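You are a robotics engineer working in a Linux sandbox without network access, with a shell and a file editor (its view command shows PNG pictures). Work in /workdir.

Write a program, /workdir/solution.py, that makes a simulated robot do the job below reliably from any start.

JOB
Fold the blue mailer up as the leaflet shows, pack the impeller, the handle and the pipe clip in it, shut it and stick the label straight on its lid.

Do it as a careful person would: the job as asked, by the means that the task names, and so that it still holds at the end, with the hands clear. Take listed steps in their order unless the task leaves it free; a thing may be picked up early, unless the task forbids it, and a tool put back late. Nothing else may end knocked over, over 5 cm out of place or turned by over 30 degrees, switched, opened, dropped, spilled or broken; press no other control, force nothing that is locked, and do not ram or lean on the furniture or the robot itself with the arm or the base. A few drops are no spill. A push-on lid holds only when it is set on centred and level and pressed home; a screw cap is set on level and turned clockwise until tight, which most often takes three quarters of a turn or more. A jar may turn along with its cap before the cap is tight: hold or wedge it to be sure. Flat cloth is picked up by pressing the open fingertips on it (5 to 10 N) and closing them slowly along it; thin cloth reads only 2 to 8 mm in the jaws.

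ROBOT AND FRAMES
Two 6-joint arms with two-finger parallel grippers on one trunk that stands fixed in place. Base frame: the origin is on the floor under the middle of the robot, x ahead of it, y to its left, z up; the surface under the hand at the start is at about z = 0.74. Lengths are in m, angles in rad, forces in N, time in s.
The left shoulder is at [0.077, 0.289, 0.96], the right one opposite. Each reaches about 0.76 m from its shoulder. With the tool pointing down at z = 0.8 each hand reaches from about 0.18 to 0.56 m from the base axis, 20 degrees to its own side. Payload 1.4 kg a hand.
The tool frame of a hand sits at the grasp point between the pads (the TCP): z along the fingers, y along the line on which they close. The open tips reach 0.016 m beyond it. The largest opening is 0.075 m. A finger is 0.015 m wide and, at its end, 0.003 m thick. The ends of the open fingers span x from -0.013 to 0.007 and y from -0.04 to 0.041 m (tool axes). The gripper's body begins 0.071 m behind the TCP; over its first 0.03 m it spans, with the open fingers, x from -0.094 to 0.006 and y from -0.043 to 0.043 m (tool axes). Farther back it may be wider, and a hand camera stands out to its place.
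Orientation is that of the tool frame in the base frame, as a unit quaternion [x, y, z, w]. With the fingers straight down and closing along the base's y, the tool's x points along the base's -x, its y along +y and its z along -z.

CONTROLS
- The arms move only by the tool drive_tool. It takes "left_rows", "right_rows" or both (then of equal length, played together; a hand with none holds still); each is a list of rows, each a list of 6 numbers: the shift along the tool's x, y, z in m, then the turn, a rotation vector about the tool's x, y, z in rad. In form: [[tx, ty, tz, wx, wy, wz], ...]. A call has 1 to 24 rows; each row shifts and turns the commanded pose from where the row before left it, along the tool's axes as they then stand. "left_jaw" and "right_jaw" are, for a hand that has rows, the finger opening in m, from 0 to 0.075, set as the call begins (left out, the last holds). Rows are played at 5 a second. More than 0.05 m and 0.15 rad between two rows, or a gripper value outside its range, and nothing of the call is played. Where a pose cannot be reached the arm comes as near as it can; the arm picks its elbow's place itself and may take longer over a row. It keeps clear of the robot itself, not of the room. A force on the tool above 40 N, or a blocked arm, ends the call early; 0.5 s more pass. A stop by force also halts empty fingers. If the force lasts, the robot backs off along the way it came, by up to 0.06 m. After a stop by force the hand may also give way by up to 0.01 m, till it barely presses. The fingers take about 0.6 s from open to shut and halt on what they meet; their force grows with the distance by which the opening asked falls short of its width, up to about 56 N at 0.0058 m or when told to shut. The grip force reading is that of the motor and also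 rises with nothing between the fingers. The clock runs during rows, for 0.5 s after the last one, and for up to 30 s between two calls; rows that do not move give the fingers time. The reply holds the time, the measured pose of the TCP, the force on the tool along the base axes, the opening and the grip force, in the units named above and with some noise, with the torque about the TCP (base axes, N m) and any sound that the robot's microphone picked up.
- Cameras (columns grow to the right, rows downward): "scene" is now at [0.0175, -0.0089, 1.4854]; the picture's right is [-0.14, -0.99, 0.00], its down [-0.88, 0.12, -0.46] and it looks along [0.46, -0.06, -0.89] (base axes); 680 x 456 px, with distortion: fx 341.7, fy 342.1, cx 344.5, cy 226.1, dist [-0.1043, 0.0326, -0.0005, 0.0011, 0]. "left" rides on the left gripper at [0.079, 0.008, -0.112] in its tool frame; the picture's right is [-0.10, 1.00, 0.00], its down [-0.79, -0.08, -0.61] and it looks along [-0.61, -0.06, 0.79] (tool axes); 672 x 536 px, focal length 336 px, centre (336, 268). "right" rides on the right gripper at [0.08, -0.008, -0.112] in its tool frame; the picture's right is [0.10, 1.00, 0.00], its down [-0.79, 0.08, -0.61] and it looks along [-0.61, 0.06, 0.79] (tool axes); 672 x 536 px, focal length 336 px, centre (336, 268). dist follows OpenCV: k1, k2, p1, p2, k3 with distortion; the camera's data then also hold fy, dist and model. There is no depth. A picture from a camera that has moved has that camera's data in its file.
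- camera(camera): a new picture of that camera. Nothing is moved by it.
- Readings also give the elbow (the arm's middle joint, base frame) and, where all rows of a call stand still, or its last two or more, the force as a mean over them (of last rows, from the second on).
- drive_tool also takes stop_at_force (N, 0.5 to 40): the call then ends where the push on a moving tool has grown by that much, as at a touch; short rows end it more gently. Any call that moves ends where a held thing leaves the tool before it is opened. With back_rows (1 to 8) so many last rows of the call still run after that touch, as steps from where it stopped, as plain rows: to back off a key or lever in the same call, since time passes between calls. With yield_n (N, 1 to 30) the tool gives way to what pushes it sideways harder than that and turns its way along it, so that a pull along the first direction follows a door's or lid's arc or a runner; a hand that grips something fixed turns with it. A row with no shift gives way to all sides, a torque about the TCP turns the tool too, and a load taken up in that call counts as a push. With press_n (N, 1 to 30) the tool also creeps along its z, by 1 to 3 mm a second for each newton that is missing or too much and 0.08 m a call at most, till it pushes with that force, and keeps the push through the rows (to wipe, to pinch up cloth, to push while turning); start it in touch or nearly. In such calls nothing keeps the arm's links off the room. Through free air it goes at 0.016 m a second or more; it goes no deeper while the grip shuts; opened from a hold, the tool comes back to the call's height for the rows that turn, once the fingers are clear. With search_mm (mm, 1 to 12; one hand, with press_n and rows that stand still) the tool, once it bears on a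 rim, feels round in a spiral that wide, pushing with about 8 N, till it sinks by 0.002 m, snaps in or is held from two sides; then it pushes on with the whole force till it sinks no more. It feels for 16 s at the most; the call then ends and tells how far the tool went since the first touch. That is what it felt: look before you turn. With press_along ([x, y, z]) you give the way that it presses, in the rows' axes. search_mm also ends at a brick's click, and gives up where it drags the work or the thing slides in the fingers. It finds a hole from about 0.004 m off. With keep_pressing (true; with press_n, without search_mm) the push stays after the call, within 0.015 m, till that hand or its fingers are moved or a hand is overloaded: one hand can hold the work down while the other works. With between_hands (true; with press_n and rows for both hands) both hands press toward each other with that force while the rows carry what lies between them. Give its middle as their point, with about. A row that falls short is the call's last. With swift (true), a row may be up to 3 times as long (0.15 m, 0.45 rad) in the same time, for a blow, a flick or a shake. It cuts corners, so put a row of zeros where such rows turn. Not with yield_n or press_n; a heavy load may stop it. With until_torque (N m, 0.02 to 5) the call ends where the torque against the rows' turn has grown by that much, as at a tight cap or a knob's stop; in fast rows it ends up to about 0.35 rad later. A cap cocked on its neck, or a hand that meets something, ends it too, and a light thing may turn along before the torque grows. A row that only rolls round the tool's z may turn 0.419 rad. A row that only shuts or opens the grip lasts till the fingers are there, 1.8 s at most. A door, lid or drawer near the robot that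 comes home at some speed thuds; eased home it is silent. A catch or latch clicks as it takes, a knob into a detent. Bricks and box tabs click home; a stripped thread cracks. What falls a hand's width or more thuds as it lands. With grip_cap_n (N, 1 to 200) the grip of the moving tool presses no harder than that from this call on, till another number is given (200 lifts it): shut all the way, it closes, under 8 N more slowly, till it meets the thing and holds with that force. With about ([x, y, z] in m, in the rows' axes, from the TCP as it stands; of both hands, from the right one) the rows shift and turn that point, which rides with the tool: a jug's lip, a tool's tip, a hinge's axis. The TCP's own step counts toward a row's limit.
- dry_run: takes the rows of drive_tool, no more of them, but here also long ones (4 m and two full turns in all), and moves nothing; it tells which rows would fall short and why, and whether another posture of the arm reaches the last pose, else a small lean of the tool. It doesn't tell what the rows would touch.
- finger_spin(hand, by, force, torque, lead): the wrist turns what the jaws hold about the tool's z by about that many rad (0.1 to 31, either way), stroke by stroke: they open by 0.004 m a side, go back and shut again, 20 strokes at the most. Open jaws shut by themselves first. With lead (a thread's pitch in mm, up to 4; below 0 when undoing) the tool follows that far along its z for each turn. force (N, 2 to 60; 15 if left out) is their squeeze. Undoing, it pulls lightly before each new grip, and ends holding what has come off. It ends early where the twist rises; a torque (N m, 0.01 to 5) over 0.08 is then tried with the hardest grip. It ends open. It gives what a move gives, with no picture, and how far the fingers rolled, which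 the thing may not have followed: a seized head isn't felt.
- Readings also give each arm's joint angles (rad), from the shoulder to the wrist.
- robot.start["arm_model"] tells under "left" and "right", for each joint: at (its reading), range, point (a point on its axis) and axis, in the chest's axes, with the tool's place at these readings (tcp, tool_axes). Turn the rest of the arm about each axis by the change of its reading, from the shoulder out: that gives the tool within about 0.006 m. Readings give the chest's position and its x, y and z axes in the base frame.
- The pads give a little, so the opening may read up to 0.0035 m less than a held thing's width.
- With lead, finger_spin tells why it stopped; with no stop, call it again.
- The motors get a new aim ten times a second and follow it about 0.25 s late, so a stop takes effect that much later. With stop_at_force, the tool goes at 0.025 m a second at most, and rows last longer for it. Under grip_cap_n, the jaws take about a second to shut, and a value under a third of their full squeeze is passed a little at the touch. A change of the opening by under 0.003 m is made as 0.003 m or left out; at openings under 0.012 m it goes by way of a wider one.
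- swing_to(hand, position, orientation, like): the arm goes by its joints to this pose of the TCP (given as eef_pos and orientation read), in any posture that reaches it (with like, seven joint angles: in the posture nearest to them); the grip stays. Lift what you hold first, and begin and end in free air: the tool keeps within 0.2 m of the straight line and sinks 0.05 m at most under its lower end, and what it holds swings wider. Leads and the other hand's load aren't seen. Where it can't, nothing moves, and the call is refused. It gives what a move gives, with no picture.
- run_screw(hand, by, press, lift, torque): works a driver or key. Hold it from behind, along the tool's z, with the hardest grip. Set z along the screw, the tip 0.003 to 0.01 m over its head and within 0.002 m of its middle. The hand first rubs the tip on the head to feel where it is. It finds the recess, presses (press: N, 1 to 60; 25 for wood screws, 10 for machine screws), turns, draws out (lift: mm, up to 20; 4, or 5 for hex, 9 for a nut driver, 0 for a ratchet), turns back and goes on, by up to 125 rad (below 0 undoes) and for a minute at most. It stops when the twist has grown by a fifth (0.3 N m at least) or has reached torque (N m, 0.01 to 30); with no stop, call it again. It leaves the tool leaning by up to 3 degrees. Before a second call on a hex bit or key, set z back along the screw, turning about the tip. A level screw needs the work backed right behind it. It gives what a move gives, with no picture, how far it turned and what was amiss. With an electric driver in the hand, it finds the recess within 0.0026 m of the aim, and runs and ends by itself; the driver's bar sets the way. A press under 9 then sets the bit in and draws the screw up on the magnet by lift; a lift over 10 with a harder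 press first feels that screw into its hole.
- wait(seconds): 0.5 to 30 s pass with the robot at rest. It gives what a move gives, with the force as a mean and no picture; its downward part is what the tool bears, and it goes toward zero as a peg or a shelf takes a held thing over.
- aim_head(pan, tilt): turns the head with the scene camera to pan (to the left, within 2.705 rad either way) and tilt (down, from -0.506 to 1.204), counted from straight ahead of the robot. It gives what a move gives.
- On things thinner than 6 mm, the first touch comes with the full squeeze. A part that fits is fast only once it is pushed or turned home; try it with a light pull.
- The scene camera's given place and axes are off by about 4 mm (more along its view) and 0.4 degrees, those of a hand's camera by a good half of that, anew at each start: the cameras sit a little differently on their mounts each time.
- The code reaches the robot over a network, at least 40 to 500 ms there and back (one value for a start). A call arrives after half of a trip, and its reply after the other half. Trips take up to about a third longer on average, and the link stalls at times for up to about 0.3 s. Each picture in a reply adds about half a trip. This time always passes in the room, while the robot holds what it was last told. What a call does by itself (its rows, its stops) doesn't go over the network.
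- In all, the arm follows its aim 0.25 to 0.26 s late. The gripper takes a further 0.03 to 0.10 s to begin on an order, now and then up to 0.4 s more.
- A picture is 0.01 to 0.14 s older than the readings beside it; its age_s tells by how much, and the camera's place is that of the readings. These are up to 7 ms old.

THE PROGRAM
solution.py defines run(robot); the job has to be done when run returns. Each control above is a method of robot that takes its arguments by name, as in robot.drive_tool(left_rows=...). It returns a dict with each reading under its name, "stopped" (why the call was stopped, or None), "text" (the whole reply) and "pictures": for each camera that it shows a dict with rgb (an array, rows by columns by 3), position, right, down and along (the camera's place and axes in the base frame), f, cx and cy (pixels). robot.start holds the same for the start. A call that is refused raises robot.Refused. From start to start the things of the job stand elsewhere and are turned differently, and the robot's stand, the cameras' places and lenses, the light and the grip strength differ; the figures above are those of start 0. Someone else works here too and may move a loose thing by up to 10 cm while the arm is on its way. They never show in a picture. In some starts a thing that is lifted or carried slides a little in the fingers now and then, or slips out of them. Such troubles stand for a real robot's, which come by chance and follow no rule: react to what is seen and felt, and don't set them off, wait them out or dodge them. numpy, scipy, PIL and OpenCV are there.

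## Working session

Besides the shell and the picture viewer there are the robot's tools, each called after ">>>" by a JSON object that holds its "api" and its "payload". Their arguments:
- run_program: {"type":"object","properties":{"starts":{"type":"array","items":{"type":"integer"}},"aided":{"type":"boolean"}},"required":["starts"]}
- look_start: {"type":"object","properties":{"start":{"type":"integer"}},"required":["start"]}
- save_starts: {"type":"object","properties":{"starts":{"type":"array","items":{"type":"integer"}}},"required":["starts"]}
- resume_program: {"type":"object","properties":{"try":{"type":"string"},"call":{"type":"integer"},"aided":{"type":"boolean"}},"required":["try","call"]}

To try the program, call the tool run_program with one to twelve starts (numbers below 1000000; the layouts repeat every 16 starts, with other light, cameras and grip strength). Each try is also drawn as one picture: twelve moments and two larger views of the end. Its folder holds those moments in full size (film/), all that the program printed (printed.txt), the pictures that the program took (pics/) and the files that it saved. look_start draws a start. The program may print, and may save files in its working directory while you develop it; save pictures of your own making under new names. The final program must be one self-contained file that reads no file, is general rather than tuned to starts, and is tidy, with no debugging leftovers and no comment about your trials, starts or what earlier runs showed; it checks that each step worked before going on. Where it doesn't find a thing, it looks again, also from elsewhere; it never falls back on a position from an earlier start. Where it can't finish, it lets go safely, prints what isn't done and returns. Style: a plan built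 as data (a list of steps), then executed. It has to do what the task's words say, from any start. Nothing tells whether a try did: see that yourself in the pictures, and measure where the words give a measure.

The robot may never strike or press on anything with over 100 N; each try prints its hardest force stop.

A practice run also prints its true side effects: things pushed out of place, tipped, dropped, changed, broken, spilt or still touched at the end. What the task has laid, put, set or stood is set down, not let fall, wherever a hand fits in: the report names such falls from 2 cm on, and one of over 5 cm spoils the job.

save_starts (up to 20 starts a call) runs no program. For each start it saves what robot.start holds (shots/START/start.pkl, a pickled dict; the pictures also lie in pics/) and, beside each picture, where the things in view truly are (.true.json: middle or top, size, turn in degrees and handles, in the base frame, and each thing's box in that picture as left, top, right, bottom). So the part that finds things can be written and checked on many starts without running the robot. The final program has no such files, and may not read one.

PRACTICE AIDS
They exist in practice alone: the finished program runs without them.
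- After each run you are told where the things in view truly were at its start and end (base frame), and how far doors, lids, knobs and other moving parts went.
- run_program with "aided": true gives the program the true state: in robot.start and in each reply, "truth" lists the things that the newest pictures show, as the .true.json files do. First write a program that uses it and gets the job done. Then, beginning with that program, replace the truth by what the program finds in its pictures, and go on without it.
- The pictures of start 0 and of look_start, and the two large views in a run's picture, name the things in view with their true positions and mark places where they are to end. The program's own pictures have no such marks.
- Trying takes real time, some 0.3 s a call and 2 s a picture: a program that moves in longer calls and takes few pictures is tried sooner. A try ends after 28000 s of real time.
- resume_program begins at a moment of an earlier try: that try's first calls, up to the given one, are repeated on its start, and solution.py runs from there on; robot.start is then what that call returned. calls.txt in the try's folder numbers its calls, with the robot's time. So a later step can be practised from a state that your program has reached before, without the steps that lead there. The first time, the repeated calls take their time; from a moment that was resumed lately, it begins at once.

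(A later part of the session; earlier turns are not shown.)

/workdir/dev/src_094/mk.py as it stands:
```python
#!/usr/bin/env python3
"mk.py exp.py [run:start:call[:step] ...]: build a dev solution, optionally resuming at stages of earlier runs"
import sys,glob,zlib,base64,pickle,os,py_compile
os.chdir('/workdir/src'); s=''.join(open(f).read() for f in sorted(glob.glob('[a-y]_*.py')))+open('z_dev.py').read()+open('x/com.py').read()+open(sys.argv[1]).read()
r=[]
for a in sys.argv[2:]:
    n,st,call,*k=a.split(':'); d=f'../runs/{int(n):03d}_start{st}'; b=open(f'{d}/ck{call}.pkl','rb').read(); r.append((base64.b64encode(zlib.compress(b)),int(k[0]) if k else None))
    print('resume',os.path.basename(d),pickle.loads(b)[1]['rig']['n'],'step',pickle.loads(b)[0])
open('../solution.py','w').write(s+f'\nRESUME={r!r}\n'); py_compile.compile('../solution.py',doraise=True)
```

```bash
cd /workdir/src; cat b_arm.py e_rig.py
```

```text
# ---------------------------------------------------------------- arms

JOINTS = [0, 1, 3, 4, 5, 6]
CHEST = np.array([0, 0, 0.96])
TIP = pose((0.002, 0, 0.016))
PALM = pose((0.006, 0, -0.068))
STIFFNESS = np.array([80, 80, 80, 10, 10, 10.0])
LAG_UP = np.array([5.7, 15, 12, 8, 9.5, 11.5]) * 1e-3
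LAG_DOWN = np.array([-5.7, -21, -14, -13, -10.5, -10.5]) * 1e-3
MOST_GIVE = 0.135
STRAIGHT_ELBOW = 0.3
LEVER = np.array([0.35, 0.4, 0.4, 0.24, 0.18, 0.05])
FINGER = ((0.017, (-0.004, 0.008), (0, 0.004)), (-0.055, (-0.094, 0.009), (0, 0.025)))
HAND = np.array([(x, y, -0.078, 0.013) for x in (-0.083, -0.057, -0.031, -0.005) for y in (-0.032, 0, 0.032)]
                + [(-0.044, 0, -0.115, 0.032), (0.085, 0, -0.122, 0.033), (0.03, 0, -0.125, 0.015)])
ELBOW = np.array([(x, y, z) for x, y in ((-0.035, 0), (0.05, -0.09), (0.1, -0.07), (0.06, 0.02)) for z in (-0.048, 0.048)])
PLINTH = np.array([0.16, 0.848])


class Arm:
    """Kinematics of one arm, and the commands that make up for its soft, rubbing joints."""

    def __init__(self, hand, start):
        model = start["arm_model"][hand]
        self.hand = hand
        self.home = np.array(model["at"])[JOINTS]
        self.limits = np.array(model["range"])[JOINTS]
        self.limits[2, 0] = STRAIGHT_ELBOW
        self.points = np.array(model["point"])[JOINTS] + CHEST
        self.axes = np.array(model["axis"])[JOINTS]
        self.axes /= np.linalg.norm(self.axes, axis=1)[:, None]
        u, _, v = np.linalg.svd(np.array(model["tool_axes"]).T)
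        self.tool = pose(np.array(model["tcp"]) + CHEST, u @ v)
        self.offset = np.zeros(6)
        self.lag_up, self.lag_down = LAG_UP.copy(), LAG_DOWN.copy()
        self.read(start)
        self.resync()

    def resync(self):
        self.sent, self.wanted = self.q.copy(), self.q.copy()
        self.way, self.load = np.zeros(6), np.zeros(6)

    def chain(self, q):
        """The TCP's pose, and a point and the axis of each joint."""
        m, points, axes = np.eye(4), [], []
        for point, axis, angle in zip(self.points, self.axes, q - self.home):
            points.append(carry(m, point))
            axes.append(m[:3, :3] @ axis)
            m = m @ pivot(point, axis * angle)
        return m @ self.tool, np.array(points), np.array(axes)

    def jacobian(self, q, at=np.eye(4)):
        m, points, axes = self.chain(q)
        m = m @ at
        return m, np.vstack([np.cross(axes, m[:3, 3] - points).T, axes.T])

    def read(self, reply):
        q = np.array(reply[self.hand + "_joint angles"])[JOINTS]
        m, jac = self.jacobian(q)
        miss = reply[self.hand + "_eef_pos"] - m[:3, 3]
        self.q = q + jac[:3].T @ np.linalg.solve(jac[:3] @ jac[:3].T + 0.03 * np.eye(3), miss)
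        self.force = np.array(reply[self.hand + "_force"])
        self.jaw = reply[self.hand + "_gripper_width"]
        self.squeeze = reply[self.hand + "_grasp_force"]

    @property
    def tip(self):
        """Where the fingertips truly are."""
        return self.chain(self.q + self.offset)[0] @ TIP

    @property
    def goal(self):
        """Where the fingertips were last meant to be."""
        return self.chain(self.wanted + self.offset)[0] @ TIP

    def solve(self, target, q):
        """Joint readings near q that put the fingertips at target, or None. At a joint's end the tool leans a little."""
        low, high = (self.limits + [0.06, -0.06]).T
        for k in range(50):
            weight = np.repeat([1, 0.2 if k < 12 else 0.015], 3)
            m, jac = self.jacobian(q + self.offset, TIP)
            miss = np.r_[target[:3, 3] - m[:3, 3], turn_of(target[:3, :3] @ m[:3, :3].T)]
            if np.linalg.norm(weight * miss) < 3e-5 and k < 12:
                return q
            jac, free = weight[:, None] * jac, np.ones(6)
            for _ in range(2):
                step = np.linalg.solve((jac * free).T @ (jac * free) + 1e-5 * np.eye(6), (jac * free).T @ (weight * miss))
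                free *= ~(((q <= low) & (step < 0)) | ((q >= high) & (step > 0)))
            if k > 12 and np.abs(step).max() < 1e-3:
                break
            q = np.clip(q + step * min(1, 0.4 / np.abs(step).max()), low, high)
        return q if np.linalg.norm(miss[:3]) < 1.5 * MM and np.linalg.norm(miss[3:]) < 16 * DEG else None

    def posture(self, target, q=None):
        """Joint readings that put the fingertips exactly at target, found from q or else from scratch, or None."""
        out = target[:3, 3] - self.points[0]
        guesses = [(-SIGN[self.hand] * np.arctan2(out[1], out[0]), 0.5, 1.5, 1.0, 1.57, roll) for roll in (0, 1.4, -1.4)]
        weight = np.repeat([1, 0.2], 3)
        for q in np.array(guesses if q is None else [q]):
            last = np.inf
            for k in range(25):
                m, jac = self.jacobian(q + self.offset, TIP)
                miss, jac = weight * np.r_[(target - m)[:3, 3], turn_of(target @ inverse(m))], weight[:, None] * jac
                if np.linalg.norm(miss) < 3e-4:
                    return q
                if k > 4 and np.linalg.norm(miss) > 0.9 * last:
                    break
                step, last = np.linalg.solve(jac.T @ jac + 1e-4 * np.eye(6), jac.T @ miss), np.linalg.norm(miss)
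                q = np.clip(q + step * min(1, 0.6 / np.abs(step).max()), *(self.limits + [0.06, -0.06]).T)
        return None

    def commands(self, path, forces, contact=TIP):
        """Joint commands that take the fingertips along the path while the hand pushes with the given forces."""
        q, way, out = self.wanted, self.way, []
        for target, force in zip(path, forces):
            before, q = q, self.solve(target, q)
            if q is None:
                raise Trouble(f"the {self.hand} hand can't reach {np.round(target[:3, 3], 3).tolist()}")
            way = np.where(np.abs(q - before) > 4e-4, np.sign(q - before), way)
            lag = (self.lag_up * (1 + way) + self.lag_down * (1 - way)) / 2
            jac = self.jacobian(q, contact)[1][:3]
            load = jac.T @ force / STIFFNESS
            load /= max(1, np.linalg.norm(jac @ load) / MOST_GIVE)
            out.append(np.clip(q + lag + load, *(self.limits + [0.02, -0.02]).T))
        self.wanted, self.way, self.load = q, way, load
        return out

    def learn(self, before):
        """Note how far each joint trailed, and turn back those that ran too far."""
        lag, miss = self.sent - self.load - self.q, self.wanted - self.q
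        slid = (miss * self.way > 0) | ((self.q - before) * self.way > 0.0015)
        up = np.clip(lag, LAG_UP - 0.012, LAG_UP + 0.015)
        down = np.clip(lag, LAG_DOWN - 0.015, LAG_DOWN + 0.012)
        self.lag_up = np.where(slid & (self.way > 0), up, self.lag_up)
        self.lag_down = np.where(slid & (self.way < 0), down, self.lag_down)
        self.way = np.where(np.abs(miss) * LEVER > 0.0004, np.sign(miss), self.way)

    def has_strayed(self):
        """Whether the joints rest farther from their command than friction explains."""
        lag = self.sent - self.load - self.q
        return np.maximum(lag - LAG_UP, LAG_DOWN - lag).max() > 0.022

    def spring(self, q, miss):
        """The push of fingertips that are kept off their aim by miss."""
        jac = self.jacobian(q, TIP)[1][:3]
        return np.linalg.solve(jac @ (jac / STIFFNESS).T, miss)

    def shortfall(self):
        """By how much the fingertips push harder than was allowed for."""
        return self.spring(self.q, (self.goal - self.tip)[:3, 3])

    def step(self, a, b):
        m = inverse(self.chain(a)[0]) @ self.chain(b)[0]
        return np.r_[m[:3, 3], turn_of(m)]

    def balls(self, q, jaw):
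        """Middles and radii of balls that stand for the arm and the hand, but for the fingertips."""
        m, points, axes = self.chain(q + self.offset)
        fingers = [(0.004 - k * 1.25 * d, s * (jaw / 2 + 0.2 * d), 0.016 - d, 0.003 + 0.07 * d)
                   for d in (0.025, 0.04, 0.055, 0.07) for k in (0, 0.33, 0.67, 1) for s in (1, -1)]
        hand = np.vstack([fingers, HAND])
        links = [np.linspace(a, b, n) for a, b, n in zip(points[1:], points[2:], (6, 8, 3, 3))]
        links = np.vstack(links + [points[k] + np.outer((1, -1), axes[k]) * 0.027 for k in (3, 4)])
        return np.vstack([carry(m, hand[:, :3]), links]), np.r_[hand[:, 3], np.full(len(links), 0.037)]

    def hulls(self):
        """Corner points of the convex parts of the hand and the arm."""
        m, points, axes = self.chain(self.q + self.offset)
        parts = [[(x, s * (self.jaw / 2 + y), z) for z, xs, ys in FINGER for x in xs for y in ys] for s in (1, -1)]
        half = max(0.046, self.jaw / 2 + 0.026)
        parts.append([(x, y, z) for x in (-0.094, 0.01) for y in (-half, half) for z in (-0.1, -0.053)])
        parts = [carry(m, np.array(part)) for part in parts]
        ball = np.array([(x, y, z) for x in (-1, 1) for y in (-1, 1) for z in (-1, 1)]) * 0.033
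        ends = [carry(m, np.array([-0.044, 0, -0.1])), *points[:0:-1]]
        parts += [np.vstack([a + ball, b + ball]) for a, b in zip(ends, ends[1:])]
        along = (points[3] - points[2]) / np.linalg.norm(points[3] - points[2])
        parts.append(np.vstack([points[2] + ELBOW @ [along, np.cross(axes[2], along), axes[2]], points[3] + ball]))
        lens = carry(m, np.array([0.085, 0, -0.12]))
        return parts, np.vstack([lens + 0.7 * ball, ends[0] + 0.5 * ball])



# ---------------------------------------------------------------- the robot

class Rig:
    """The robot's controls in terms of true fingertip poses, and what is known of the scene."""

    def __init__(self, robot):
        self.robot = robot
        self.arms = {hand: Arm(hand, robot.start) for hand in HANDS}
        self.mailer = Tracker(self.arms)
        self.parts, self.label = make_parts(), make_label()
        self.clicks = 0
        self.home = self.taken_from = self.pinch = None

    def call(self, control, **arguments):
        try:
            reply = getattr(self.robot, control)(**arguments)
        except self.robot.Refused as refusal:
            raise Trouble(f"{control} was refused: {refusal}") from None
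        self.clicks += sum(line.count("click") for line in reply["text"].split("\n") if line.startswith("heard"))
        if "left_joint angles" in reply:
            for arm in self.arms.values():
                arm.read(reply)
            self.mailer.follow_holder()
        return reply

    def wait(self, seconds):
        self.call("wait", seconds=float(seconds))

    @property
    def free_hands(self):
        return ("left",) if self.pinch else HANDS

    def picture(self, camera, *hulls):
        view = View(camera, self.call("camera", camera=camera)["pictures"][camera])
        self.mailer.prepare(view, *hulls)
        return view

    def look(self, camera, *hulls):
        """Fit the mailer to a new picture, but for the hulls. Where that surprises, make sure that nobody has moved it."""
        mailer, view = self.mailer, self.picture(camera, *hulls)
        kept, frame = (mailer.x.copy(), mailer.cov.copy()), mailer.frame
        centre = carry(inverse(view.pose), frame[:3, 3])
        _, match = mailer.update(view)
        jump = np.linalg.norm(carry(view.pose, centre) - mailer.frame[:3, 3])
        self.odd=(jump,mailer.agreement(view),match.sum(),len(match))
        if not mailer.holder and (jump > 0.012 or mailer.agreement(view) < 0.87 or match.sum() < 0.55 * len(match)):
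            mailer.x, mailer.cov = kept
            self.check_place(*hulls)
            mailer.update(view)
            if mailer.agreement(view) < 0.65:
                raise Trouble("the mailer isn't where it should be")

    def check_place(self, *hulls):
        """See with the head's camera whether the mailer still stands where it should."""
        mailer, view = self.mailer, self.picture("scene", *hulls)
        kept, frame, before = (mailer.x.copy(), mailer.cov.copy()), mailer.frame, mailer.overlap(view)[0]
        mailer.search_near(view)
        shift, turned = off_by(frame, mailer.frame)
        self.show(f"  check {shift:.0f} {turned:.0f} {before:.0f} {mailer.overlap(view)[0]:.0f} {mailer.agreement(view):.2f}")
        if (shift < 10 and turned < 4) or mailer.overlap(view)[0] < max(before, 20) + 60:
            mailer.x, mailer.cov = kept
            mailer.place_camera(view)
        elif shift > 20:
            raise Trouble("the mailer has been moved")

    def find_again(self, *bounds):
        if self.mailer.search_near(self.picture("scene"), *bounds) < 0.8:
            raise Trouble("the mailer isn't where it should be")

    def measure(self, name, likely, low, high, *cameras):
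        """A crease's angle in degrees, from the first of the cameras that sees its panel well."""
        self.mailer.expect(name, likely, 10)
        for camera in cameras:
            if self.mailer.find(self.picture(camera), name, low, high) >= 8 and self.mailer.doubt(name) < 2:
                return self.mailer.angle(name)
        return None

    def is_home(self, mm, degrees):
        """Whether the mailer stands that near the place to which it was last taken."""
        x, y, yaw = self.home
        return np.all(np.less(off_by(self.mailer.frame, pose((x, y, TABLE), about("z", yaw))), (mm, degrees)))

    def spot(self, hand, x, y, z, *attitude):
        """A pose in the mailer's frame, with y counted toward the hand's own side."""
        return self.at(x, SIGN[hand] * y, z, aim(hand, *attitude))

    def at(self, x, y, z, axes):
        """A pose given in the mailer's frame, in millimetres."""
        return self.mailer.frame @ pose(np.array([x, y, z]) * MM, axes)

    def along(self, x, y, z):
        return self.mailer.frame[:3, :3] @ np.array([x, y, z], float)

    def where(self, hand):
        """The fingertips in the mailer's frame, in millimetres."""
        return carry(inverse(self.mailer.frame), self.arms[hand].tip[:3, 3]) / MM

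    def room(self, hand, path, jaw, *obstacles):
        """How much room (m) the arm has along a path, to its joints' ends, the robot and the obstacles.

        Each obstacle gives its distances from points while the hand is at the k-th pose.
        Returns the least room up to each pose."""
        arm, other, q, least, out = self.arms[hand], self.arms[OTHER[hand]], None, 0.03, []
        theirs, their_radii = other.balls(other.wanted, other.jaw)
        for k, target in enumerate(path):
            q = arm.posture(target, q)
            if q is None:
                break
            middles, radii = arm.balls(q, jaw * MM)
            plinth = np.linalg.norm(np.maximum(middles[:, ::2] - PLINTH, 0), axis=1) - 0.012
            gaps = [plinth, (cdist(middles, theirs) - their_radii).min(1) - 0.012, middles[:, 2] - TABLE + 0.01]
            gaps += [obstacle(middles, k) for obstacle in obstacles]
            least = min(least, np.min(gaps - radii), np.abs(arm.limits.T - q).min() / 10 - 0.006)
            out.append(least)
            if least < 0:
                break
        return np.array(out + [-1] * (len(path) - len(out)))

    def travel(self, hand, target, **options):
        """Go to a pose by the joints."""
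        arm = self.arms[hand]
        q = arm.posture(target)
        if q is None:
            raise Trouble(f"the {hand} hand can't reach {np.round(target[:3, 3], 3).tolist()}")
        steps = np.linspace(arm.wanted, q, 2 + int(np.abs(q - arm.wanted).max() / 0.1))[1:]
        self.move(hand, [arm.chain(k + arm.offset)[0] @ TIP for k in steps], step=60, swing=12, **options)

    def play(self, commands, rest, options):
        """Send joint commands to the arms as rows, followed by rest rows that stand still."""
        rows = {hand: [] for hand in commands}
        for k in range(max(map(len, commands.values())) + rest):
            ends = {hand: (self.arms[hand].sent, qs[min(k, len(qs) - 1)]) for hand, qs in commands.items()}
            steps = [self.arms[hand].step(*ends[hand]) for hand in ends]
            n = 1 + int(max(max(np.linalg.norm(s[:3]) / 0.045, np.linalg.norm(s[3:]) / 0.135) for s in steps))
            for hand, (a, b) in ends.items():
                qs = np.linspace(a, b, n + 1)
                rows[hand] += [self.arms[hand].step(*pair).tolist() for pair in zip(qs, qs[1:])]
                self.arms[hand].sent = b
        for k in range(0, len(rows[hand]), 24):
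            reply = self.call("drive_tool", **{hand + "_rows": rows[hand][k:k + 24] for hand in rows}, **options)
            if reply["stopped"]:
                for hand in rows:
                    self.arms[hand].resync()
                if len(rows) == 1:
                    idle = self.arms[OTHER[hand]]
                    kept, idle.sent = idle.sent, idle.q.copy()
                    self.play({idle.hand: [kept]}, 1, {})
                kind = Slipped if "left the tool" in reply["text"] else Trouble
                raise kind(f"the move was cut short: {reply['stopped']}")
            if "out of reach" in reply["text"]:
                for hand in rows:
                    self.rebase(hand)
                short = max(map(float, re.findall(r"short by ([\d.]+) m", reply["text"])), default=0)
                if short > 0.015 or k + 24 < len(rows[hand]):
                    raise Trouble("a pose is out of reach")

    def rebase(self, hand):
        """Give the arm its command anew as a pose, so that no error of the rows before lives on."""
        arm = self.arms[hand]
        arm.resync()
        tool = arm.chain(arm.q)[0]
        with suppress(Trouble):
            self.call("swing_to", hand=hand, position=tool[:3, 3].tolist(), like=np.insert(arm.q, 2, 0).tolist(),
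                      orientation=Rotation.from_matrix(tool[:3, :3]).as_quat().tolist())

    def move(self, hand, targets, force=(0, 0, 0), step=25, swing=6, jaw=None, settle=0, rest=2, contact=TIP,
             loaded=False, **options):
        """Take the fingertips through the targets, step mm and swing degrees a row.

        force is the push of the fingertips (one, or one for each target); settle is how often a
        remaining miss is corrected. Unless the hand is loaded, card that leaves the fingers is no trouble."""
        arm = self.arms[hand]
        targets = targets if isinstance(targets, list) else [targets]
        path, forces = [arm.goal], []
        for target, push in zip(targets, np.broadcast_to(force, (len(targets), 3))):
            piece = between(path[-1], target, step * MM, swing * DEG)
            path += piece
            forces += [push] * len(piece)
        if jaw is not None:
            options[hand + "_jaw"] = jaw * MM
        before, path = arm.q, path[1:]
        for again in (True, True, True, False):
            try:
                self.play({hand: arm.commands(path, forces, contact)}, rest, options)
                break
            except Slipped:
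                if loaded or not again:
                    raise
                k = np.argmin([np.linalg.norm((place - arm.tip)[:3, 3]) for place in path])
                path, forces = path[k:], forces[k:]
        if settle and not np.any(force) and arm.has_strayed():
            self.show(f"  strayed {hand} {(arm.sent-arm.load-arm.q)*1e3} {(arm.tip-path[-1])[:3,3]*1e3}")
            self.rebase(hand)
            before = arm.q
            self.play({hand: arm.commands(path[-1:], forces[-1:])}, 1, {})
        for _ in range(settle):
            if np.linalg.norm((arm.tip - path[-1])[:3, 3]) < 0.9 * MM:
                break
            arm.learn(before)
            before = arm.q
            self.play({hand: arm.commands(path[-1:], forces[-1:])}, 1, {})
```

```bash
cd /workdir/src; cat j_plan.py z_dev.py mk.py lg.sh; cat x/com.py; ls x
```

```text
# ---------------------------------------------------------------- the plan

def find_mailer(rig):
    """Search the flat blank all over the table."""
    for pan in (0, -0.25, 0.25):
        rig.call("aim_head", pan=pan, tilt=1.08)
        fit = rig.mailer.relocate(rig.picture("scene"), np.arange(0.22, 0.66, 0.06), np.arange(-0.32, 0.2, 0.06), range(0, 360, 30))
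        if fit > 0.85 and rig.mailer.update(rig.picture("scene"))[1].sum() > 100:
            return
    raise Trouble("the mailer is nowhere to be seen")


def find_label(rig):
    """Look for the label with the head's camera, then with the right hand's from several places."""
    if rig.label.search(rig.picture("scene"), (0.38, -0.38), 0.23):
        return
    for x, y in ((0.36, -0.42), (0.36, -0.28), (0.26, -0.36)):
        rig.travel("right", pose((x, y, 0.98), aim("right", 0, 0)), jaw=75)
        if rig.label.search(rig.picture("right"), (x + 0.1, y), (0.2, 0.16)):
            return park(rig, "right")
    raise Trouble("the label is nowhere to be seen")


def look_round(rig):
    for hand in HANDS:
        park(rig, hand)
    find_mailer(rig)
    find_label(rig)
    for part in rig.parts.values():
        find_part(rig, part)
    rig.show(f"found {rig.label.score:.2f} {[round(float(p.score),2) for p in rig.parts.values()]}")


def step_back(rig):
    for hand in HANDS:
        park(rig, hand)
    rig.look("scene")
    rig.show("back")


def left_of_feeder(rig, least, gap):
    """The nearest y, from least on, that is a gap left of the feeder."""
    corners = np.c_[oblong(OVERHANG, OVERHANG + 120, 60), np.zeros(4)] * MM
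    return max(least, carry(rig.label.pose, corners)[:, 1].max() + gap)


def lay_out(rig):
    """Square the flat blank to the robot, near enough for both hands."""
    if rig.mailer.angle("back") < 12:
        shove(rig, 0.325, left_of_feeder(rig, 0.02, 0.26), 0)


def move_on(rig):
    """Make room in front of the blank."""
    if rig.mailer.angle("front") < 40:
        shove(rig, 0.42, left_of_feeder(rig, 0.075, 0.26), 0, (14, 4))


def fetch(rig):
    """Bring the mailer back if it has strayed from its place: by a wall, if one stands free."""
    if rig.home is None or rig.is_home(28, 9):
        return
    if rig.mailer.angle("front") < 40 or rig.mailer.angle("lid") > 30:
        return shove(rig, *rig.home, (18, 6))
    hand = "left" if rig.mailer.x[1] + rig.home[1] > 0.2 else "right"
    take, leave = (grip_wall, let_wall_go) if rig.mailer.angle("tuck") > 35 else (hold_front, let_front_go)
    park(rig, OTHER[hand])
    rig.travel(hand, rig.spot(hand, -70, 150, 170, 80, 15, 10), jaw=40)
    take(rig, hand)
    carry_box(rig, hand, *rig.home)
    leave(rig, hand)
    park(rig, hand)


def make_way(rig):
    """Make room for the right hand between the blank and the feeder."""
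    carry_box(rig, "left", 0.41, min(0.23, left_of_feeder(rig, 0.2, 0.385)))


PLAN = [
    ("finding the things", [(look_round,)]),
    *[(f"putting the {name} aside", [(clear_away, name)]) for name in HANDLING],
    ("raising the back wall", [
        (step_back,), (lay_out,), (prise_wing, "left"), (lift_back, "left"), (raise_back, "left")]),
    ("flattening the lid's wing", [(flatten_wing, "left")]),
    ("folding the left side wall", [
        (step_back,), (move_on,), (raise_front, "right"), (hold_front, "right"), (right_back, "left"),
        (fold_ear, "left", "back"), (fold_ear, "left", "front"), (right_back, "left"),
        (curl_wall, "left", 137, 18), (wipe_wall, "left"), (lock_wall, "left")]),
    ("folding the right side wall", [
        (hold_wall, "left"), (let_front_go, "right"), (make_way,),
        (fold_ear, "right", "back"), (fold_ear, "right", "front"),
        (curl_wall, "right", 90, 15), (wipe_wall, "right"), (lock_wall, "right")]),
    ("setting the box ready", [
        (let_wall_go, "right"), (park, "right"), (hold_wall, "left"), (carry_box, "left", 0.425, 0.06),
        (let_wall_go, "left"), (step_back,)]),
    *[(f"packing the {name}", [(pack, name)]) for name in HANDLING],
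    ("folding the tuck flap and the right wing", [
        (fetch,), (grip_wall, "left"), (fold_tuck, "right"), (fold_wing, "right"), (let_wall_go, "left")]),
    ("folding the left wing", [
        (grip_wall, "right"), (fold_wing, "left"), (park, "left"), (carry_box, "right", *SHUTTING_PLACE), (let_wall_go, "right")]),
    ("shutting the lid", [(pin_box, "right"), (shut_lid, "left"), (unpin_box, "right")]),
    ("laying the label on the lid", [(take_label,), (lay_label,)]),
    ("pressing the label down", [(press_label,)]),
]
TRIES = 4


# ---------------------------------------------------------------- carrying it out

def withdraw(rig, hand):
    """Put back the part that a hand holds, open it and draw it out the way its fingers point."""
    arm = rig.arms[hand]
    if hand == "left" and rig.taken_from is not None and arm.jaw > 5 * MM:
        height = max(90, (arm.tip[2, 3] - TABLE) / MM)
        rig.move(hand, [pose((*place[:2, 3], TABLE + height * MM), place[:3, :3]) for place in (arm.tip, rig.taken_from)])
        set_down(rig, rig.taken_from)
    if arm.tip[2, 3] < 1.0 and not (hand == "right" and rig.pinch):
        rig.move(hand, arm.tip, jaw=np.clip(arm.jaw / MM + 10, 25, 75), grip_cap_n=200, rest=4)
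        rig.move(hand, arm.goal @ pose((0, 0, -0.07)), step=10)
        rig.move(hand, pose((*arm.goal[:2, 3], max(0.97, arm.goal[2, 3])), arm.goal[:3, :3]))


def stand_clear(rig):
    """Let go safely and take both hands out of the way, the one that holds the mailer last."""
    hands = sorted(HANDS, key=lambda hand: hand == rig.mailer.holder)
    rig.mailer.ride(None)
    for action, hand in product((withdraw, park), hands):
        with suppress(Trouble):
            action(rig, hand)
    rig.taken_from = None


def take_stock(rig):
    """See afresh where the mailer is and how its panels stand."""
    mailer = rig.mailer
    for name in CREASES:
        if name not in mailer.settled:
            mailer.expect(name, settles(mailer.angle(name)) if mailer.angle(name) > 100 else mailer.angle(name), 6)
    rig.find_again()
    for hand in rig.free_hands if mailer.angle("back") > 12 else ():
        with suppress(Trouble):
            rig.travel(hand, rig.spot(hand, -20, 170, 215, 80, 5, -15), jaw=75)
            rig.look(hand)
            park(rig, hand)
    rig.show("stock "+" ".join(f"{short(n)}{mailer.angle(n):.0f}/{rig.fresh.get(n,'?')}" for n in CREASES))


def carry_out(rig, plan):
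    """Do the stages in turn. After a trouble, let go, look and take the stage up again."""
    for done, (purpose, steps) in enumerate(plan):
        for attempt in range(TRIES):
            try:
                if attempt and done:
                    take_stock(rig)
                    fetch(rig)
                for step, *arguments in steps:
                    step(rig, *arguments)
                break
            except Trouble as trouble:
                print(f"Trouble in {purpose}: {trouble}.")
                stand_clear(rig)
        else:
            return print("Not done: " + "; ".join(purpose for purpose, _ in plan[done:]) + ".")
    print("The mailer is folded, packed, shut and labelled.")
# ---- dev harness
import pickle, traceback, zlib, base64, time
import builtins
LOG=open('log.txt','w')
def print(*a):
    builtins.print(*a,file=LOG,flush=True)
    if MOCK or str(a[0]).startswith(('EXC','END')): builtins.print(*a)
MOCK=False
np.set_printoptions(precision=1, suppress=True, linewidth=200)
TN={'front wall':'front','back wall':'back','lid':'lid','tuck flap':'tuck'}
for _s in HANDS: TN.update({f'{_s} outer wall':f'{_s} outer',f'{_s} wall top':f'{_s} top',f'{_s} inner wall':f'{_s} inner',f'{_s} front ear':f'{_s} front ear',f'{_s} back ear':f'{_s} back ear',f'{_s} lid wing':f'{_s} wing'})
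def short(n): return ''.join(w[0] for w in n.split()) if ' ' in n else n
class DevRig(Rig):
    seed=False; clicks=0
    def __init__(s,robot):
        super().__init__(robot); s.truth={}; s.n=0; s.t=0; s.fresh={}; s.note(robot.start)
    def note(s,r):
        s.t=r.get('t',s.t)
        if r.get('truth'): s.fresh={}
        for t in r.get('truth',[]):
            s.truth[t['name']]=t
            if t['name'][12:] in TN and 'now' in t: s.fresh[TN[t['name'][12:]]]=t['now']
        T={t['name']:t for t in r.get('truth',[])}
        if T and 'blue mailer' not in T and 'blue mailer lid' in T and abs(T['blue mailer lid'].get('now',0)-90)<5 and 'blue mailer front wall' in T:
            c,f=(np.array(T['blue mailer '+n]['centre']) for n in('lid','front wall')); s.truth['blue mailer']=dict(centre=c,yaw=round(np.arctan2(*(c-f)[1::-1])/DEG)-90,tilt=0)
        x=[l for l in r['text'].split('\n') if l and not l.startswith(('left_','right_','chest','head','t:','taken')) and 'joints allow' not in l and 'stops so far' not in l]
        if x or r['stopped']: print('  !!',s.n,str(x)[:170])
    def call(s,control,**a):
        r=super().call(control,**a); s.n+=1; s.note(r)
        if control=='camera': s.pic=r['pictures'][a['camera']]
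        return r
    def state(rig): return dict(arms={h:rig.arms[h].__dict__ for h in HANDS},mailer={n:v for n,v in rig.mailer.__dict__.items() if n!='arms'},things={t.name:t.pose for t in (*rig.parts.values(),rig.label)},pinch=getattr(rig,'pinch',None) and rig.pinch.__dict__,rig={n:v for n,v in rig.__dict__.items() if n not in('robot','pic','arms','mailer','parts','label','pinch')})
    def reseed(s,pos=False):
        m=s.truth['blue mailer']; k=s.mailer
        d=np.r_[m['centre'][:2],(m['yaw']+90)*DEG]-k.x[:3]
        if pos or np.abs(d[:2]).max()>0.012 or abs(d[2])>3*DEG: k.x[:3]+=d; k.shaken(4,1.5)
        for n,a in s.fresh.items(): k.expect(n,a,1.5)
    def picture(s,c,*h):
        if s.seed: s.reseed()
        v=super().picture(c,*h); s.view=None
        pickle.dump((c,s.pic,s.state(),s.fresh),open(f'look{s.n:03d}.pkl','wb'))
        return v
    def look(s,c,*h):
        n=s.n+1
        try: super().look(c,*h)
        finally:
            j,a,k,m=s.odd
            if j>0.012 or a<0.87 or k<0.55*m: print(f'  look{n} {c} {k}/{m} jump {j*1e3:.0f} agree {a:.2f}')
    def measure(s,name,likely,*a):
        r=super().measure(name,likely,*a); s.show(f"  measure {name} likely {likely:.0f} -> {'None' if r is None else '%.1f+-%.1f'%(r,s.mailer.doubt(name))} true {s.fresh.get(name,'?')}"); return r
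    def show(s,tag,*hs):
        o=f'{tag} #{s.n} '
        for h in hs: o+=f"{h[0]}:{s.where(h)} F{np.round(s.arms[h].force@s.mailer.frame[:3,:3]).astype(int)} j{s.arms[h].jaw*1000:.1f}/{getattr(s.arms[h],'squeeze',0):.0f} "
        m=s.truth.get('blue mailer')
        b=m and (round(m['centre'][0]*500),round(m['centre'][1]*500),m['yaw'],m['tilt'],*np.round(s.mailer.x[:2]*300))
        if m and b!=s.__dict__.get('lastbox'): s.lastbox=b; o+=f"box({m['centre'][0]*1000:.0f},{m['centre'][1]*1000:.0f},{m['yaw']+90:.0f}{',t%d'%m['tilt'] if m['tilt'] else ''}) "+f"e({s.mailer.x[0]*1e3-m['centre'][0]*1e3:.0f},{s.mailer.x[1]*1e3-m['centre'][1]*1e3:.0f},{s.mailer.x[2]/DEG-m['yaw']-90:.0f}) "
        said=s.__dict__.setdefault('said',{}); new={n:a for n,a in sorted(s.fresh.items()) if abs(a-said.get(n,0))>1.5}; said.update(new)
        o+=' '.join(f'{short(n)}={a:.0f}' for n,a in new.items())
        print(o)
def restore(st,robot=None):
    rig=DevRig.__new__(DevRig); rig.robot=robot
    rig.arms={h:Arm.__new__(Arm) for h in HANDS}; rig.mailer=Tracker.__new__(Tracker)
    for h in HANDS: rig.arms[h].__dict__.update(st['arms'][h]); rig.arms[h].limits[2,0]=STRAIGHT_ELBOW
    rig.taken_from=rig.pinch=None; rig.mailer.holder=None; rig.mailer.laden={'base'} if st['rig'].get('stage',0)>34 else set(); rig.mailer.settled=set(st['rig'].get('locked',()))|{n for n in CREASES if 'ear' in n and st['mailer']['x'][ANGLE[n]]>80*DEG}; rig.home=(*st['mailer']['x'][:2],st['mailer']['x'][2]/DEG); rig.mailer.__dict__.update(st['mailer'],arms=rig.arms); rig.parts,rig.label=make_parts(),make_label(); rig.__dict__.update(st['rig'])
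    for t in (*rig.parts.values(),rig.label): t.pose=st.get('things',{}).get(t.name)
    if st.get('pinch'): rig.pinch=Pinch.__new__(Pinch); rig.pinch.__dict__.update(st['pinch'])
    rig.mailer.seen_at={h:v if type(v) is tuple else (v,rig.arms[h].load) for h,v in rig.mailer.seen_at.items()}; return rig
class Stop(BaseException): pass
def stop(rig): raise Stop
def run(robot):
    global recover
    k0=0
    if RESUME:
        opts=[(*pickle.loads(zlib.decompress(base64.b64decode(b))),k) for b,k in RESUME]
        k0,st,k=min(opts,key=lambda o:abs(o[1]['rig']['t']-robot.start['t'])); rig=restore(st,robot); k0=k0 if k is None else k
    else: rig=DevRig(robot)
    if type(robot).__name__=='Mock': robot.attach(rig)
    skip=[k0]; rig.stage=k0
    def wrap(k,f):
        def step(rig,*a):
            if k<skip[0]: return
            skip[0]=0; rig.stage=k; rig.step=f.__name__
            print('==',k,f.__name__,*[x for x in a if len(str(x))<12],f'@{rig.n} t={rig.t:.0f}',*[f'{h[0]}-res {(m.sent-m.q-m.load)*1e3}' for h,m in rig.arms.items() if np.abs(m.sent-m.q-m.load).max()>0.042])
            pickle.dump((k,rig.state()),open(f'ck{rig.n}.pkl','wb'))
            try: f(rig,*a)
            except Trouble as e:
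                print('EXC',k,f'@{rig.n}',str(e)[:110],[f.name for f in traceback.extract_tb(e.__traceback__)][1:4]); raise
        return step
    count=iter(range(999)); plan=[(aim,[(wrap(next(count),f),*a) for f,*a in steps]) for aim,steps in DEV]
    try: carry_out(rig,plan)
    except Stop: pass
    except Exception as e: print('EXC',repr(e),[(f.name,f.lineno) for f in traceback.extract_tb(e.__traceback__)][1:])
    print('END',rig.stage,rig.n)
def upto(name,nth=0,extra=()):
    "PLAN cut before the nth step of that name"
    out=[]
    for aim,steps in PLAN:
        for i,(f,*a) in enumerate(steps):
            if f.__name__==name:
                if nth==0: return out+[(aim,steps[:i]+list(extra)+[(stop,)])]
                nth-=1
        out.append((aim,steps))
def _lab(s):
    t=s.truth['label']; m=s.truth['blue mailer']; p=carry(inverse(pose((*m['centre'][:2],TABLE),about('z',m['yaw']+90))),np.array(t['centre']))*1e3
    return f"L{p.round()} yaw{t['yaw']-m['yaw']:.0f} t{t['tilt']} z{t.get('foot_top_z')} f{s.truth.get('label feeder',{}).get('centre')}"
DevRig.lab=_lab
def _part(s,p):
    p=s.parts[p] if type(p) is str else p; s.last=p.name
    t=s.truth[p.name]; c=np.array(t['centre']); m=s.truth['blue mailer']; b=carry(inverse(pose((*m['centre'][:2],TABLE),about('z',m['yaw']+90))),c)*1e3
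    return f"T{(b if abs(b[1])<100 else c*1e3).round()} y{t['yaw']:.0f} t{t['tilt']} "+(f"e{(p.pose[:2,3]-c[:2])*1e3}" if p.pose is not None else '')
DevRig.part=_part
#!/usr/bin/env python3
"mk.py exp.py [run:start:call[:step] ...]: build a dev solution (FULL=1: with the debug pictures), optionally resuming; mk.py clean: the final program"
import sys,glob,zlib,base64,pickle,os,py_compile
os.chdir('/workdir/src'); sys.path.insert(0,'.'); from strip import source
if sys.argv[1]=='clean':
    open('../solution.py','w').write(source('clean')); py_compile.compile('../solution.py',doraise=True); sys.exit()
s=source('full' if os.environ.get('FULL') else 'lean')+open('z_dev.py').read()+open('x/com.py').read()+open(sys.argv[1]).read()
r=[]
for a in sys.argv[2:]:
    n,st,call,*k=a.split(':'); d=f'../runs/{int(n):03d}_start{st}'; b=open(f'{d}/ck{call}.pkl','rb').read(); r.append((base64.b64encode(zlib.compress(b)),int(k[0]) if k else None))
    print('resume',os.path.basename(d),pickle.loads(b)[1]['rig']['n'],'step',pickle.loads(b)[0])
open('../solution.py','w').write(s+f'\nRESUME={r!r}\n'); py_compile.compile('../solution.py',doraise=True)
#!/bin/bash
# lg.sh run start from to : part of a log, without the slide's rows
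sed -n "/^== ${3:-0} /,/^== ${4:-999} /p" /workdir/runs/$(printf %03d $1)_start$2/log.txt | grep -v '^    [0-9]' | grep -v "^  !! [0-9]* \[.stops so far[^,]*,[^,]*N.\]$" | cut -c1-${W:-190}
all.py
c1.py
com.py
e1.py
l1.py
l2.py
l3.py
l4.py
look.py
p1.py
p2.py
s1.py
t.py
x1.py
x2.py
x3.py
x4.py
x5.py
x6.py
x7.py
x8.py
```

```bash
cd /workdir/src; for s in 137 141 136 144; do echo "#### $s"; W=170 ./lg.sh 103 $s 17 21 | head -50; done
```

```text
#### 137
== 17 right_back left @296 t=703
  arc 102 now 102 b1 shift[ 2.4  5.2 -0.6] #305 l:[ 29.   58.4 203.1] F[ 1 -2 -2] j0.0/36 box(412,92,-3,t1) e(6,1,1) back=92 front=86 lid=9
  measure back likely 86 -> 81.1+-1.0 true 80.7 #308 box(412,92,-3) e(7,0,0) back=81 lid=1
== 18 curl_wall left 137 18 @308 t=734
up #317 l:[ -3.   97.1 117.8] F[ 3  3 -2] j0.0/37 box(411,89,-3) e(5,2,1) front=84 li=5 lo=81 lt=6
== 19 wipe_wall left @320 t=762
wipe 57 48 [ 1.8 -0.1 -3. ] #321 l:[-6.9 61.1 72.5] F[ 2  2 -1] j48.2/0 lbe=94 lfe=93 li=16 lo=91 lt=66
wipe 56 38 [ 3.  -0.1 -2.7] #322 l:[-5.8 61.7 60.1] F[-3  3  5] j38.4/1 lbe=98 lfe=101 li=38 lt=73
wipe 50 34 [ 4.5 -0.2 -1.2] #323 l:[-2.8 62.5 48.2] F[-3  4  4] j32.8/2 lbe=96 lfe=98 li=67
wipe 40 32 [ 7.5 -0.3  2.4] #324 l:[ 2.5 63.7 33.9] F[0 2 5] j31.9/1 lbe=93 lfe=90 li=82 lt=70
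wipe 28 30 [10.8 -0.4  5.7] #325 l:[11.4 67.6 22.6] F[-1  0  4] j29.2/1 lbe=91 li=91
wipe 20 30 [14.6 -0.5  6.4] #326 l:[16.5 68.1 18.8] F[-5  0  9] j29.2/1 lbe=89 lo=89
wipe 19 30 [16.7 -0.6  6.6] #327 l:[17.9 67.4 18.7] F[-8  1  8] j29.2/1 
== 20 lock_wall left @327 t=776
close #328 l:[17.4 73.3 21.9] F[ 4  1 -6] j8.6/34 box(413,88,-3,t1) e(4,3,1) li=111
press 20 #329 l:[13.3 77.5 15.4] F[-1  0 25] j8.6/34 box(414,88,-3) e(3,3,1) lt=68
eased 13 #330 l:[13.8 76.1 15.3] F[-2 -2 23] j12.5/0 li=107
eased 0 #331 l:[15.3 76.9 15.9] F[-4 -1 24] j8.6/34 back=82 li=110 lt=70
eased 13 #332 l:[15.3 75.5 16. ] F[-3 -2 25] j12.4/0 
eased 0 #333 l:[15.5 76.9 16.1] F[-2  0 23] j8.6/34 
eased 13 #334 l:[15.1 75.3 15.9] F[-2 -1 23] j12.5/0 
close #336 l:[14.6 75.6 28.3] F[ 4  0 -5] j8.5/36 box(413,89,-3,t1) e(4,2,1) li=114 lt=66
press 23 #337 l:[ 8.3 77.5 18.3] F[-5  0 26] j8.6/36 box(413,89,-3) e(4,2,1) 
  !! 338 ['stopped in row 2 (left hand): the force on the tool passed its limit at 40 N (the readings are from after the stop); the commanded pose is now the measured one
close #341 l:[ 7.5 76.3 28.9] F[ 4 -1 -1] j8.6/32 box(414,90,-2) e(4,1,0) li=110 lt=70
press 26 #342 l:[ 0.4 77.4 18.7] F[-8  3 29] j8.6/33 
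  !! 343 ['stopped in row 1 (left hand): the force on the tool passed its limit at 40 N (the readings are from after the stop); the commanded pose is now the measured one
close #346 l:[-2.  74.1 21.7] F[ 5  1 -1] j8.6/29 box(414,90,-2) e(3,2,0) li=114 lt=66
press 29 #347 l:[-10.9  78.1  10.5] F[-10   2  34] j8.6/29 li=112 lt=68
  !! 348 ['stopped in row 1 (left hand): the force on the tool passed its limit at 45 N (the readings are from after the stop); the commanded pose is now the measured one
left #352 l:[-11.8 162.1 114.3] F[ 0 -1 -2] j75.0/0 box(413,91,-1) e(3,1,-0) back=81 lbe=85 lfe=87 li=68 lo=51 lt=40
EXC 20 @352 the tabs of the left wall didn't click ['lock_wall']
Trouble in folding the left side wall: the tabs of the left wall didn't click.
stock front56/56.4 back76/? lid1/0.6 tuck1/1.0 lo50/51.0 lt41/39.8 li68/68.1 lfe90/86.9 lbe87/84.8 lw4/5.4 ro-1/? rt2/? ri2/? rfe0/? rbe0/? rw-1/? #370 box(420,89,-1) e(6
== 10 step_back @370 t=886 l-res [-39.4 -37.   12.5  -7.4 -44.3  -6.3]
back #373 
== 11 move_on @373 t=889 l-res [-38.  -14.6  12.8 -28.2 -43.6 -23.9]
== 12 raise_front right @373 t=889 l-res [-38.  -14.6  12.8 -28.2 -43.6 -23.9]
== 13 hold_front right @373 t=889 l-res [-38.  -14.6  12.8 -28.2 -43.6 -23.9]
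held #383 r:[-55.9 -24.8  38.9] F[-3 -1  9] j2.3/51 box(423,90,-1) e(6,0,-0) back=76 front=84
== 14 right_back left @383 t=909 l-res [-36.5 -16.   14.5 -27.  -43.3 -24. ]
  arc 92 now 94 b-17 shift[ 6.3  1.1 11.7] #389 l:[ 57.1  56.2 186.6] F[ 3  0 -2] j0.0/39 back=91
  measure back likely 86 -> 81.7+-0.9 true 80.7 #392 back=81
== 15 fold_ear left back @392 t=932 l-res [-13.4 -54.9  31.   -7.7 -13.4 -19.5]
== 16 fold_ear left front @392 t=932 l-res [-13.4 -54.9  31.   -7.7 -13.4 -19.5]
== 17 right_back left @392 t=932 l-res [-13.4 -54.9  31.   -7.7 -13.4 -19.5]
  arc 103 now 103 b-1 shift[4.8 0.5 7.9] #400 l:[ 25.1  58.1 200.3] F[ 1 -1 -1] j0.0/39 box(423,91,-1,t4) e(7,-1,-0) back=91 front=88 lw=1 lid=8
  measure back likely 86 -> 82.2+-0.9 true 80.7 #403 box(423,91,-1) e(7,-1,-0) back=81 front=84 lid=1
== 18 curl_wall left 137 18 @403 t=958 l-res [-13.3 -46.6  13.3  -5.8 -11.1 -13.6]
== 19 wipe_wall left @407 t=969
#### 141
== 17 right_back left @366 t=753
  arc 103 now 102 b3 shift[-1.6  2.3 -7.6] #376 l:[ 27.9  58.3 204.3] F[ 2  0 -2] j0.0/42 box(437,73,-2,t1) e(-4,3,0) back=92 front=86 lid=12
  measure back likely 86 -> 83.2+-1.1 true 82.1 #379 box(437,73,-2) e(-3,3,0) back=82 lid=1
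== 18 curl_wall left 137 18 @379 t=782 l-res [ -1.1 -42.8  33.5  -7.1  18.3  -3.7]
up #388 l:[ -4.7  96.8 120.6] F[ 3  2 -2] j0.0/42 box(437,70,-2) e(-5,5,1) lbe=88 lfe=88 li=6 lo=81 lt=6
== 19 wipe_wall left @391 t=807
wipe 57 48 [-0.4  0.  -5.4] #392 l:[-3.4 60.8 76.5] F[1 2 0] j47.8/0 lbe=91 lfe=90 li=20 lo=90 lt=58
wipe 56 38 [-1.   0.  -5.6] #393 l:[-3.  62.  60.9] F[-2  4  5] j38.0/1 lfe=92 li=50 lt=63
wipe 50 34 [-0.2  0.  -3.8] #394 l:[-1.6 62.1 47.7] F[-2  3  4] j33.1/2 li=74 lt=65
wipe 40 32 [ 5.6 -0.1  1.9] #395 l:[-1.9 64.5 30.4] F[0 1 5] j31.5/1 lfe=89 li=79 lt=75
wipe 28 30 [12.3 -0.2  7.1] #396 l:[ 5.6 67.4 19.3] F[-1 -1  4] j29.7/1 li=87
wipe 20 30 [16.8 -0.3  9. ] #397 l:[15.2 68.1 16.9] F[-7  1  6] j29.7/0 box(438,70,-2) e(-6,4,1) 
wipe 19 30 [17.5 -0.3 10.2] #398 l:[21.2 67.9 17. ] F[-5  1  2] j29.7/0 
== 20 lock_wall left @398 t=820 l-res [-14.5  11.6 -19.7 -42.3  33.4 -20.9]
close #399 l:[20.1 73.2 21.8] F[ 5  0 -5] j8.5/38 box(438,69,-2,t2) e(-6,5,1) li=111 lt=69
press 20 #400 l:[15.5 78.  12.5] F[-1  0 22] j8.5/36 box(438,69,-2,t1) e(-6,5,1) 
eased 13 #401 l:[15.7 77.3 11.8] F[ 1  0 21] j12.6/0 box(438,69,-2) e(-5,5,1) li=107
eased 0 #402 l:[16.  78.  12.2] F[ 0  0 22] j8.5/38 li=110
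eased 13 #403 l:[16.1 77.2 12.1] F[ 1 -1 22] j12.4/0 
eased 0 #404 l:[16.1 78.5 12.1] F[ 0  1 22] j8.7/28 lt=71
eased 13 #405 l:[16.4 77.1 12.3] F[-1 -1 22] j12.6/0 
close #407 l:[19.1 74.9 29.2] F[ 4 -1 -4] j8.5/41 box(438,70,-2) e(-6,5,1) lt=69
press 23 #408 l:[12.9 79.  19.3] F[-3  0 24] j8.5/40 
  !! 409 ['stopped in row 1 (left hand): the force on the tool passed its limit at 40 N (the readings are from after the stop); the commanded pose is now the measured one
close #412 l:[15.9 74.  32.6] F[ 6 -2  0] j8.7/30 box(438,71,-2,t1) e(-6,4,1) li=107 lt=73
press 26 #413 l:[ 7.9 77.9 16.9] F[-1 -1 25] j8.7/30 box(438,71,-2) e(-6,4,1) 
  !! 414 ['stopped in row 2 (left hand): the force on the tool passed its limit at 40 N (the readings are from after the stop); the commanded pose is now the measured one
close #417 l:[11.2 74.5 30.5] F[ 5 -2  0] j8.5/36 box(438,71,-1) e(-6,4,0) li=111 lt=69
press 29 #418 l:[ 2.4 79.1 15.5] F[-6  0 33] j8.5/36 box(438,71,-2) e(-6,4,1) front=84
  !! 419 ['stopped in row 1 (left hand): the force on the tool passed its limit at 41 N (the readings are from after the stop); the commanded pose is now the measured one
left #423 l:[ -7.5 164.7 117. ] F[ 1 -1 -2] j75.0/0 box(438,72,-1) e(-6,4,0) lbe=83 lfe=85 li=67 lo=52 lt=43
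EXC 20 @423 the tabs of the left wall didn't click ['lock_wall']
Trouble in folding the left side wall: the tabs of the left wall didn't click.
stock front55/? back77/? lid1/? tuck2/1.3 lo49/51.1 lt45/42.5 li65/66.4 lfe87/85.1 lbe83/83.1 lw6/6.4 ro-1/? rt2/? ri1/? rfe1/? rbe0/? rw-0/? #441 box(448,67,3) e(-4,3,1)
== 10 step_back @441 t=917 l-res [-30.6 -36.3   3.2  -1.2 -47.2  -1.7]
back #444 
== 11 move_on @444 t=920
== 12 raise_front right @444 t=920
== 13 hold_front right @444 t=920
held #454 r:[-57.5 -24.8  38.6] F[-3 -1 11] j2.1/57 box(450,71,2) e(-3,2,1) back=77
== 14 right_back left @454 t=936 l-res [-27.7 -34.4   6.1  -3.3 -42.1 -19. ]
  arc 103 now 102 b2 shift[ 0.3 -1.7  5.8] #462 l:[ 28.   58.6 203.6] F[ 1  0 -1] j0.0/45 box(449,71,2,t3) e(-2,2,1) back=91 front=87 lw=2 lid=9
  measure back likely 86 -> 83.1+-1.0 true 82.1 #465 box(450,71,2) e(-3,2,1) back=82 front=84 lo=50 lw=6 lid=1
== 15 fold_ear left back @465 t=961 l-res [ -6.3 -44.1   6.7   4.4  -4.  -13.1]
== 16 fold_ear left front @465 t=961 l-res [ -6.3 -44.1   6.7   4.4  -4.  -13.1]
== 17 right_back left @465 t=961 l-res [ -6.3 -44.1   6.7   4.4  -4.  -13.1]
  arc 103 now 103 b2 shift[ 0.9 -2.9  6.2] #473 l:[ 25.6  59.2 202.9] F[5 1 0] j0.0/45 box(449,71,2,t3) e(-2,2,1) back=91 front=88 lw=2 lid=10
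  measure back likely 86 -> 82.8+-1.0 true 82.1 #476 box(450,71,2) e(-3,2,1) back=82 front=85 lw=6 lid=1
== 18 curl_wall left 137 18 @476 t=982 l-res [ -7.1 -52.8  17.1   0.1  -6.9 -14.3]
== 19 wipe_wall left @480 t=992
#### 136
== 17 right_back left @409 t=857
  arc 103 now 102 b2 shift[-4.6  1.8 -8.8] #419 l:[ 29.8  58.9 203.7] F[ 2  0 -1] j0.0/42 box(432,93,1,t1) e(-1,-4,-0) back=92 lid=10
  measure back likely 86 -> 87.4+-1.0 true 87.1 #422 box(432,93,1) e(-0,-4,-0) back=87 lid=2
== 18 curl_wall left 137 18 @422 t=886 l-res [ -3.2 -46.   49.6 -14.1  18.2  -6.4]
up #431 l:[ -2.3  97.1 120.2] F[ 4  2 -1] j0.0/42 box(429,87,1) e(0,-1,-0) back=85 lbe=88 lfe=88 li=6 lo=79 lt=6
== 19 wipe_wall left @434 t=911 l-res [  5.3 -18.5   3.7  -6.7  43.3 -10.6]
wipe 57 48 [-2.7 -0.  -5.5] #435 l:[ 0.5 59.6 76.7] F[ 1  2 -1] j47.7/0 lbe=90 lfe=90 li=12 lo=90 lt=59
wipe 56 38 [-5.3 -0.1 -8.4] #436 l:[ 0.4 60.4 65.4] F[-2  2  4] j37.8/0 lt=84
wipe 50 34 [ -7.1  -0.1 -10.3] #437 l:[ 2.6 60.4 53.8] F[-3  4  6] j34.0/2 li=28 lt=96
wipe 40 32 [-4.8 -0.1 -7.8] #438 l:[ 3.9 62.3 35.8] F[-1  1  6] j30.2/1 li=53
wipe 28 30 [ 0.1 -0.  -4. ] #439 l:[ 8.6 65.4 21.7] F[1 0 5] j30.2/1 li=61
wipe 20 30 [ 4.2  0.1 -1.7] #440 l:[16.1 65.5 16.2] F[-5  1  4] j30.2/1 li=64
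wipe 19 30 [7.  0.1 0.3] #441 l:[18.1 65.  15.6] F[-6  1  4] j30.2/2 
== 20 lock_wall left @441 t=924 l-res [ -9.5  15.7 -14.4 -33.2  45.5 -11.7]
close #442 l:[17.6 71.6 20.1] F[ 3  0 -5] j8.8/37 box(430,87,1,t1) e(-1,-1,-0) li=110 lt=70
press 20 #443 l:[14.1 75.6 14. ] F[-2 -3 23] j8.8/37 
  !! 444 ['heard: click, click']
eased 13 #444 l:[14.4 74.  12.3] F[-2 -1 22] j12.6/0 box(430,87,1) e(-1,-1,-0) li=90 lt=90
== 21 hold_wall left @445 t=933
#### 144
== 17 right_back left @341 t=687
  arc 103 now 105 b-2 shift[ 1.4  2.4 -4.9] #351 l:[ 20.9  58.2 198.3] F[ 3 -1  0] j0.0/40 back=92 lid=15 tuck=2
  measure back likely 86 -> 89.7+-1.1 true 87.4 #354 box(440,84,-1) e(-0,-2,0) back=87 lid=3
== 18 curl_wall left 137 18 @354 t=716
up #363 l:[ -3.2  97.5 119.8] F[ 4  2 -2] j0.0/41 box(438,79,-1) e(-2,2,1) back=84 lbe=88 lfe=88 li=6 lo=79 lt=6
== 19 wipe_wall left @366 t=739 l-res [  7.7 -15.  -11.8   8.2  43.  -10.3]
wipe 57 48 [-1.5  0.  -5.9] #367 l:[-1.4 58.7 77.4] F[ 1  2 -1] j48.4/0 lbe=90 lfe=90 li=12 lo=90 lt=63
wipe 56 38 [-2.7  0.  -7.6] #368 l:[-2.1 59.9 63.4] F[-3  3  4] j38.6/0 lt=91
wipe 50 34 [-3.4  0.  -8.2] #369 l:[ 0.9 59.8 51.6] F[-4  5  6] j33.9/2 li=38 lt=93
wipe 40 32 [-0.3  0.  -4.7] #370 l:[ 2.4 61.7 34.1] F[1 1 5] j31.1/1 li=56 lt=95
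wipe 28 30 [ 5.3 -0.   0. ] #371 l:[ 7.6 64.9 20.1] F[0 0 3] j30.2/0 li=65
wipe 20 30 [ 9.8 -0.1  1.2] #372 l:[15.2 65.  18. ] F[-6  2  8] j30.5/1 
wipe 19 30 [10.8 -0.1  1.9] #373 l:[18.9 64.6 17.9] F[-6  2  6] j30.5/1 box(440,78,-2) e(-2,2,1) 
== 20 lock_wall left @373 t=752
close #374 l:[18.9 70.8 23.2] F[ 2  4 -7] j8.7/33 box(440,77,-2,t2) e(-2,2,1) front=86 li=110 lt=70
press 20 #375 l:[13.1 74.8 16.2] F[-1  1 25] j8.7/33 box(440,78,-2,t1) e(-2,1,1) 
  !! 376 ['heard: click, click']
eased 13 #376 l:[14.2 74.  14.1] F[ 0 -1 21] j12.6/0 box(440,78,-2) e(-2,1,1) back=86 front=85 li=89 lt=90
== 21 hold_wall left @377 t=761
```

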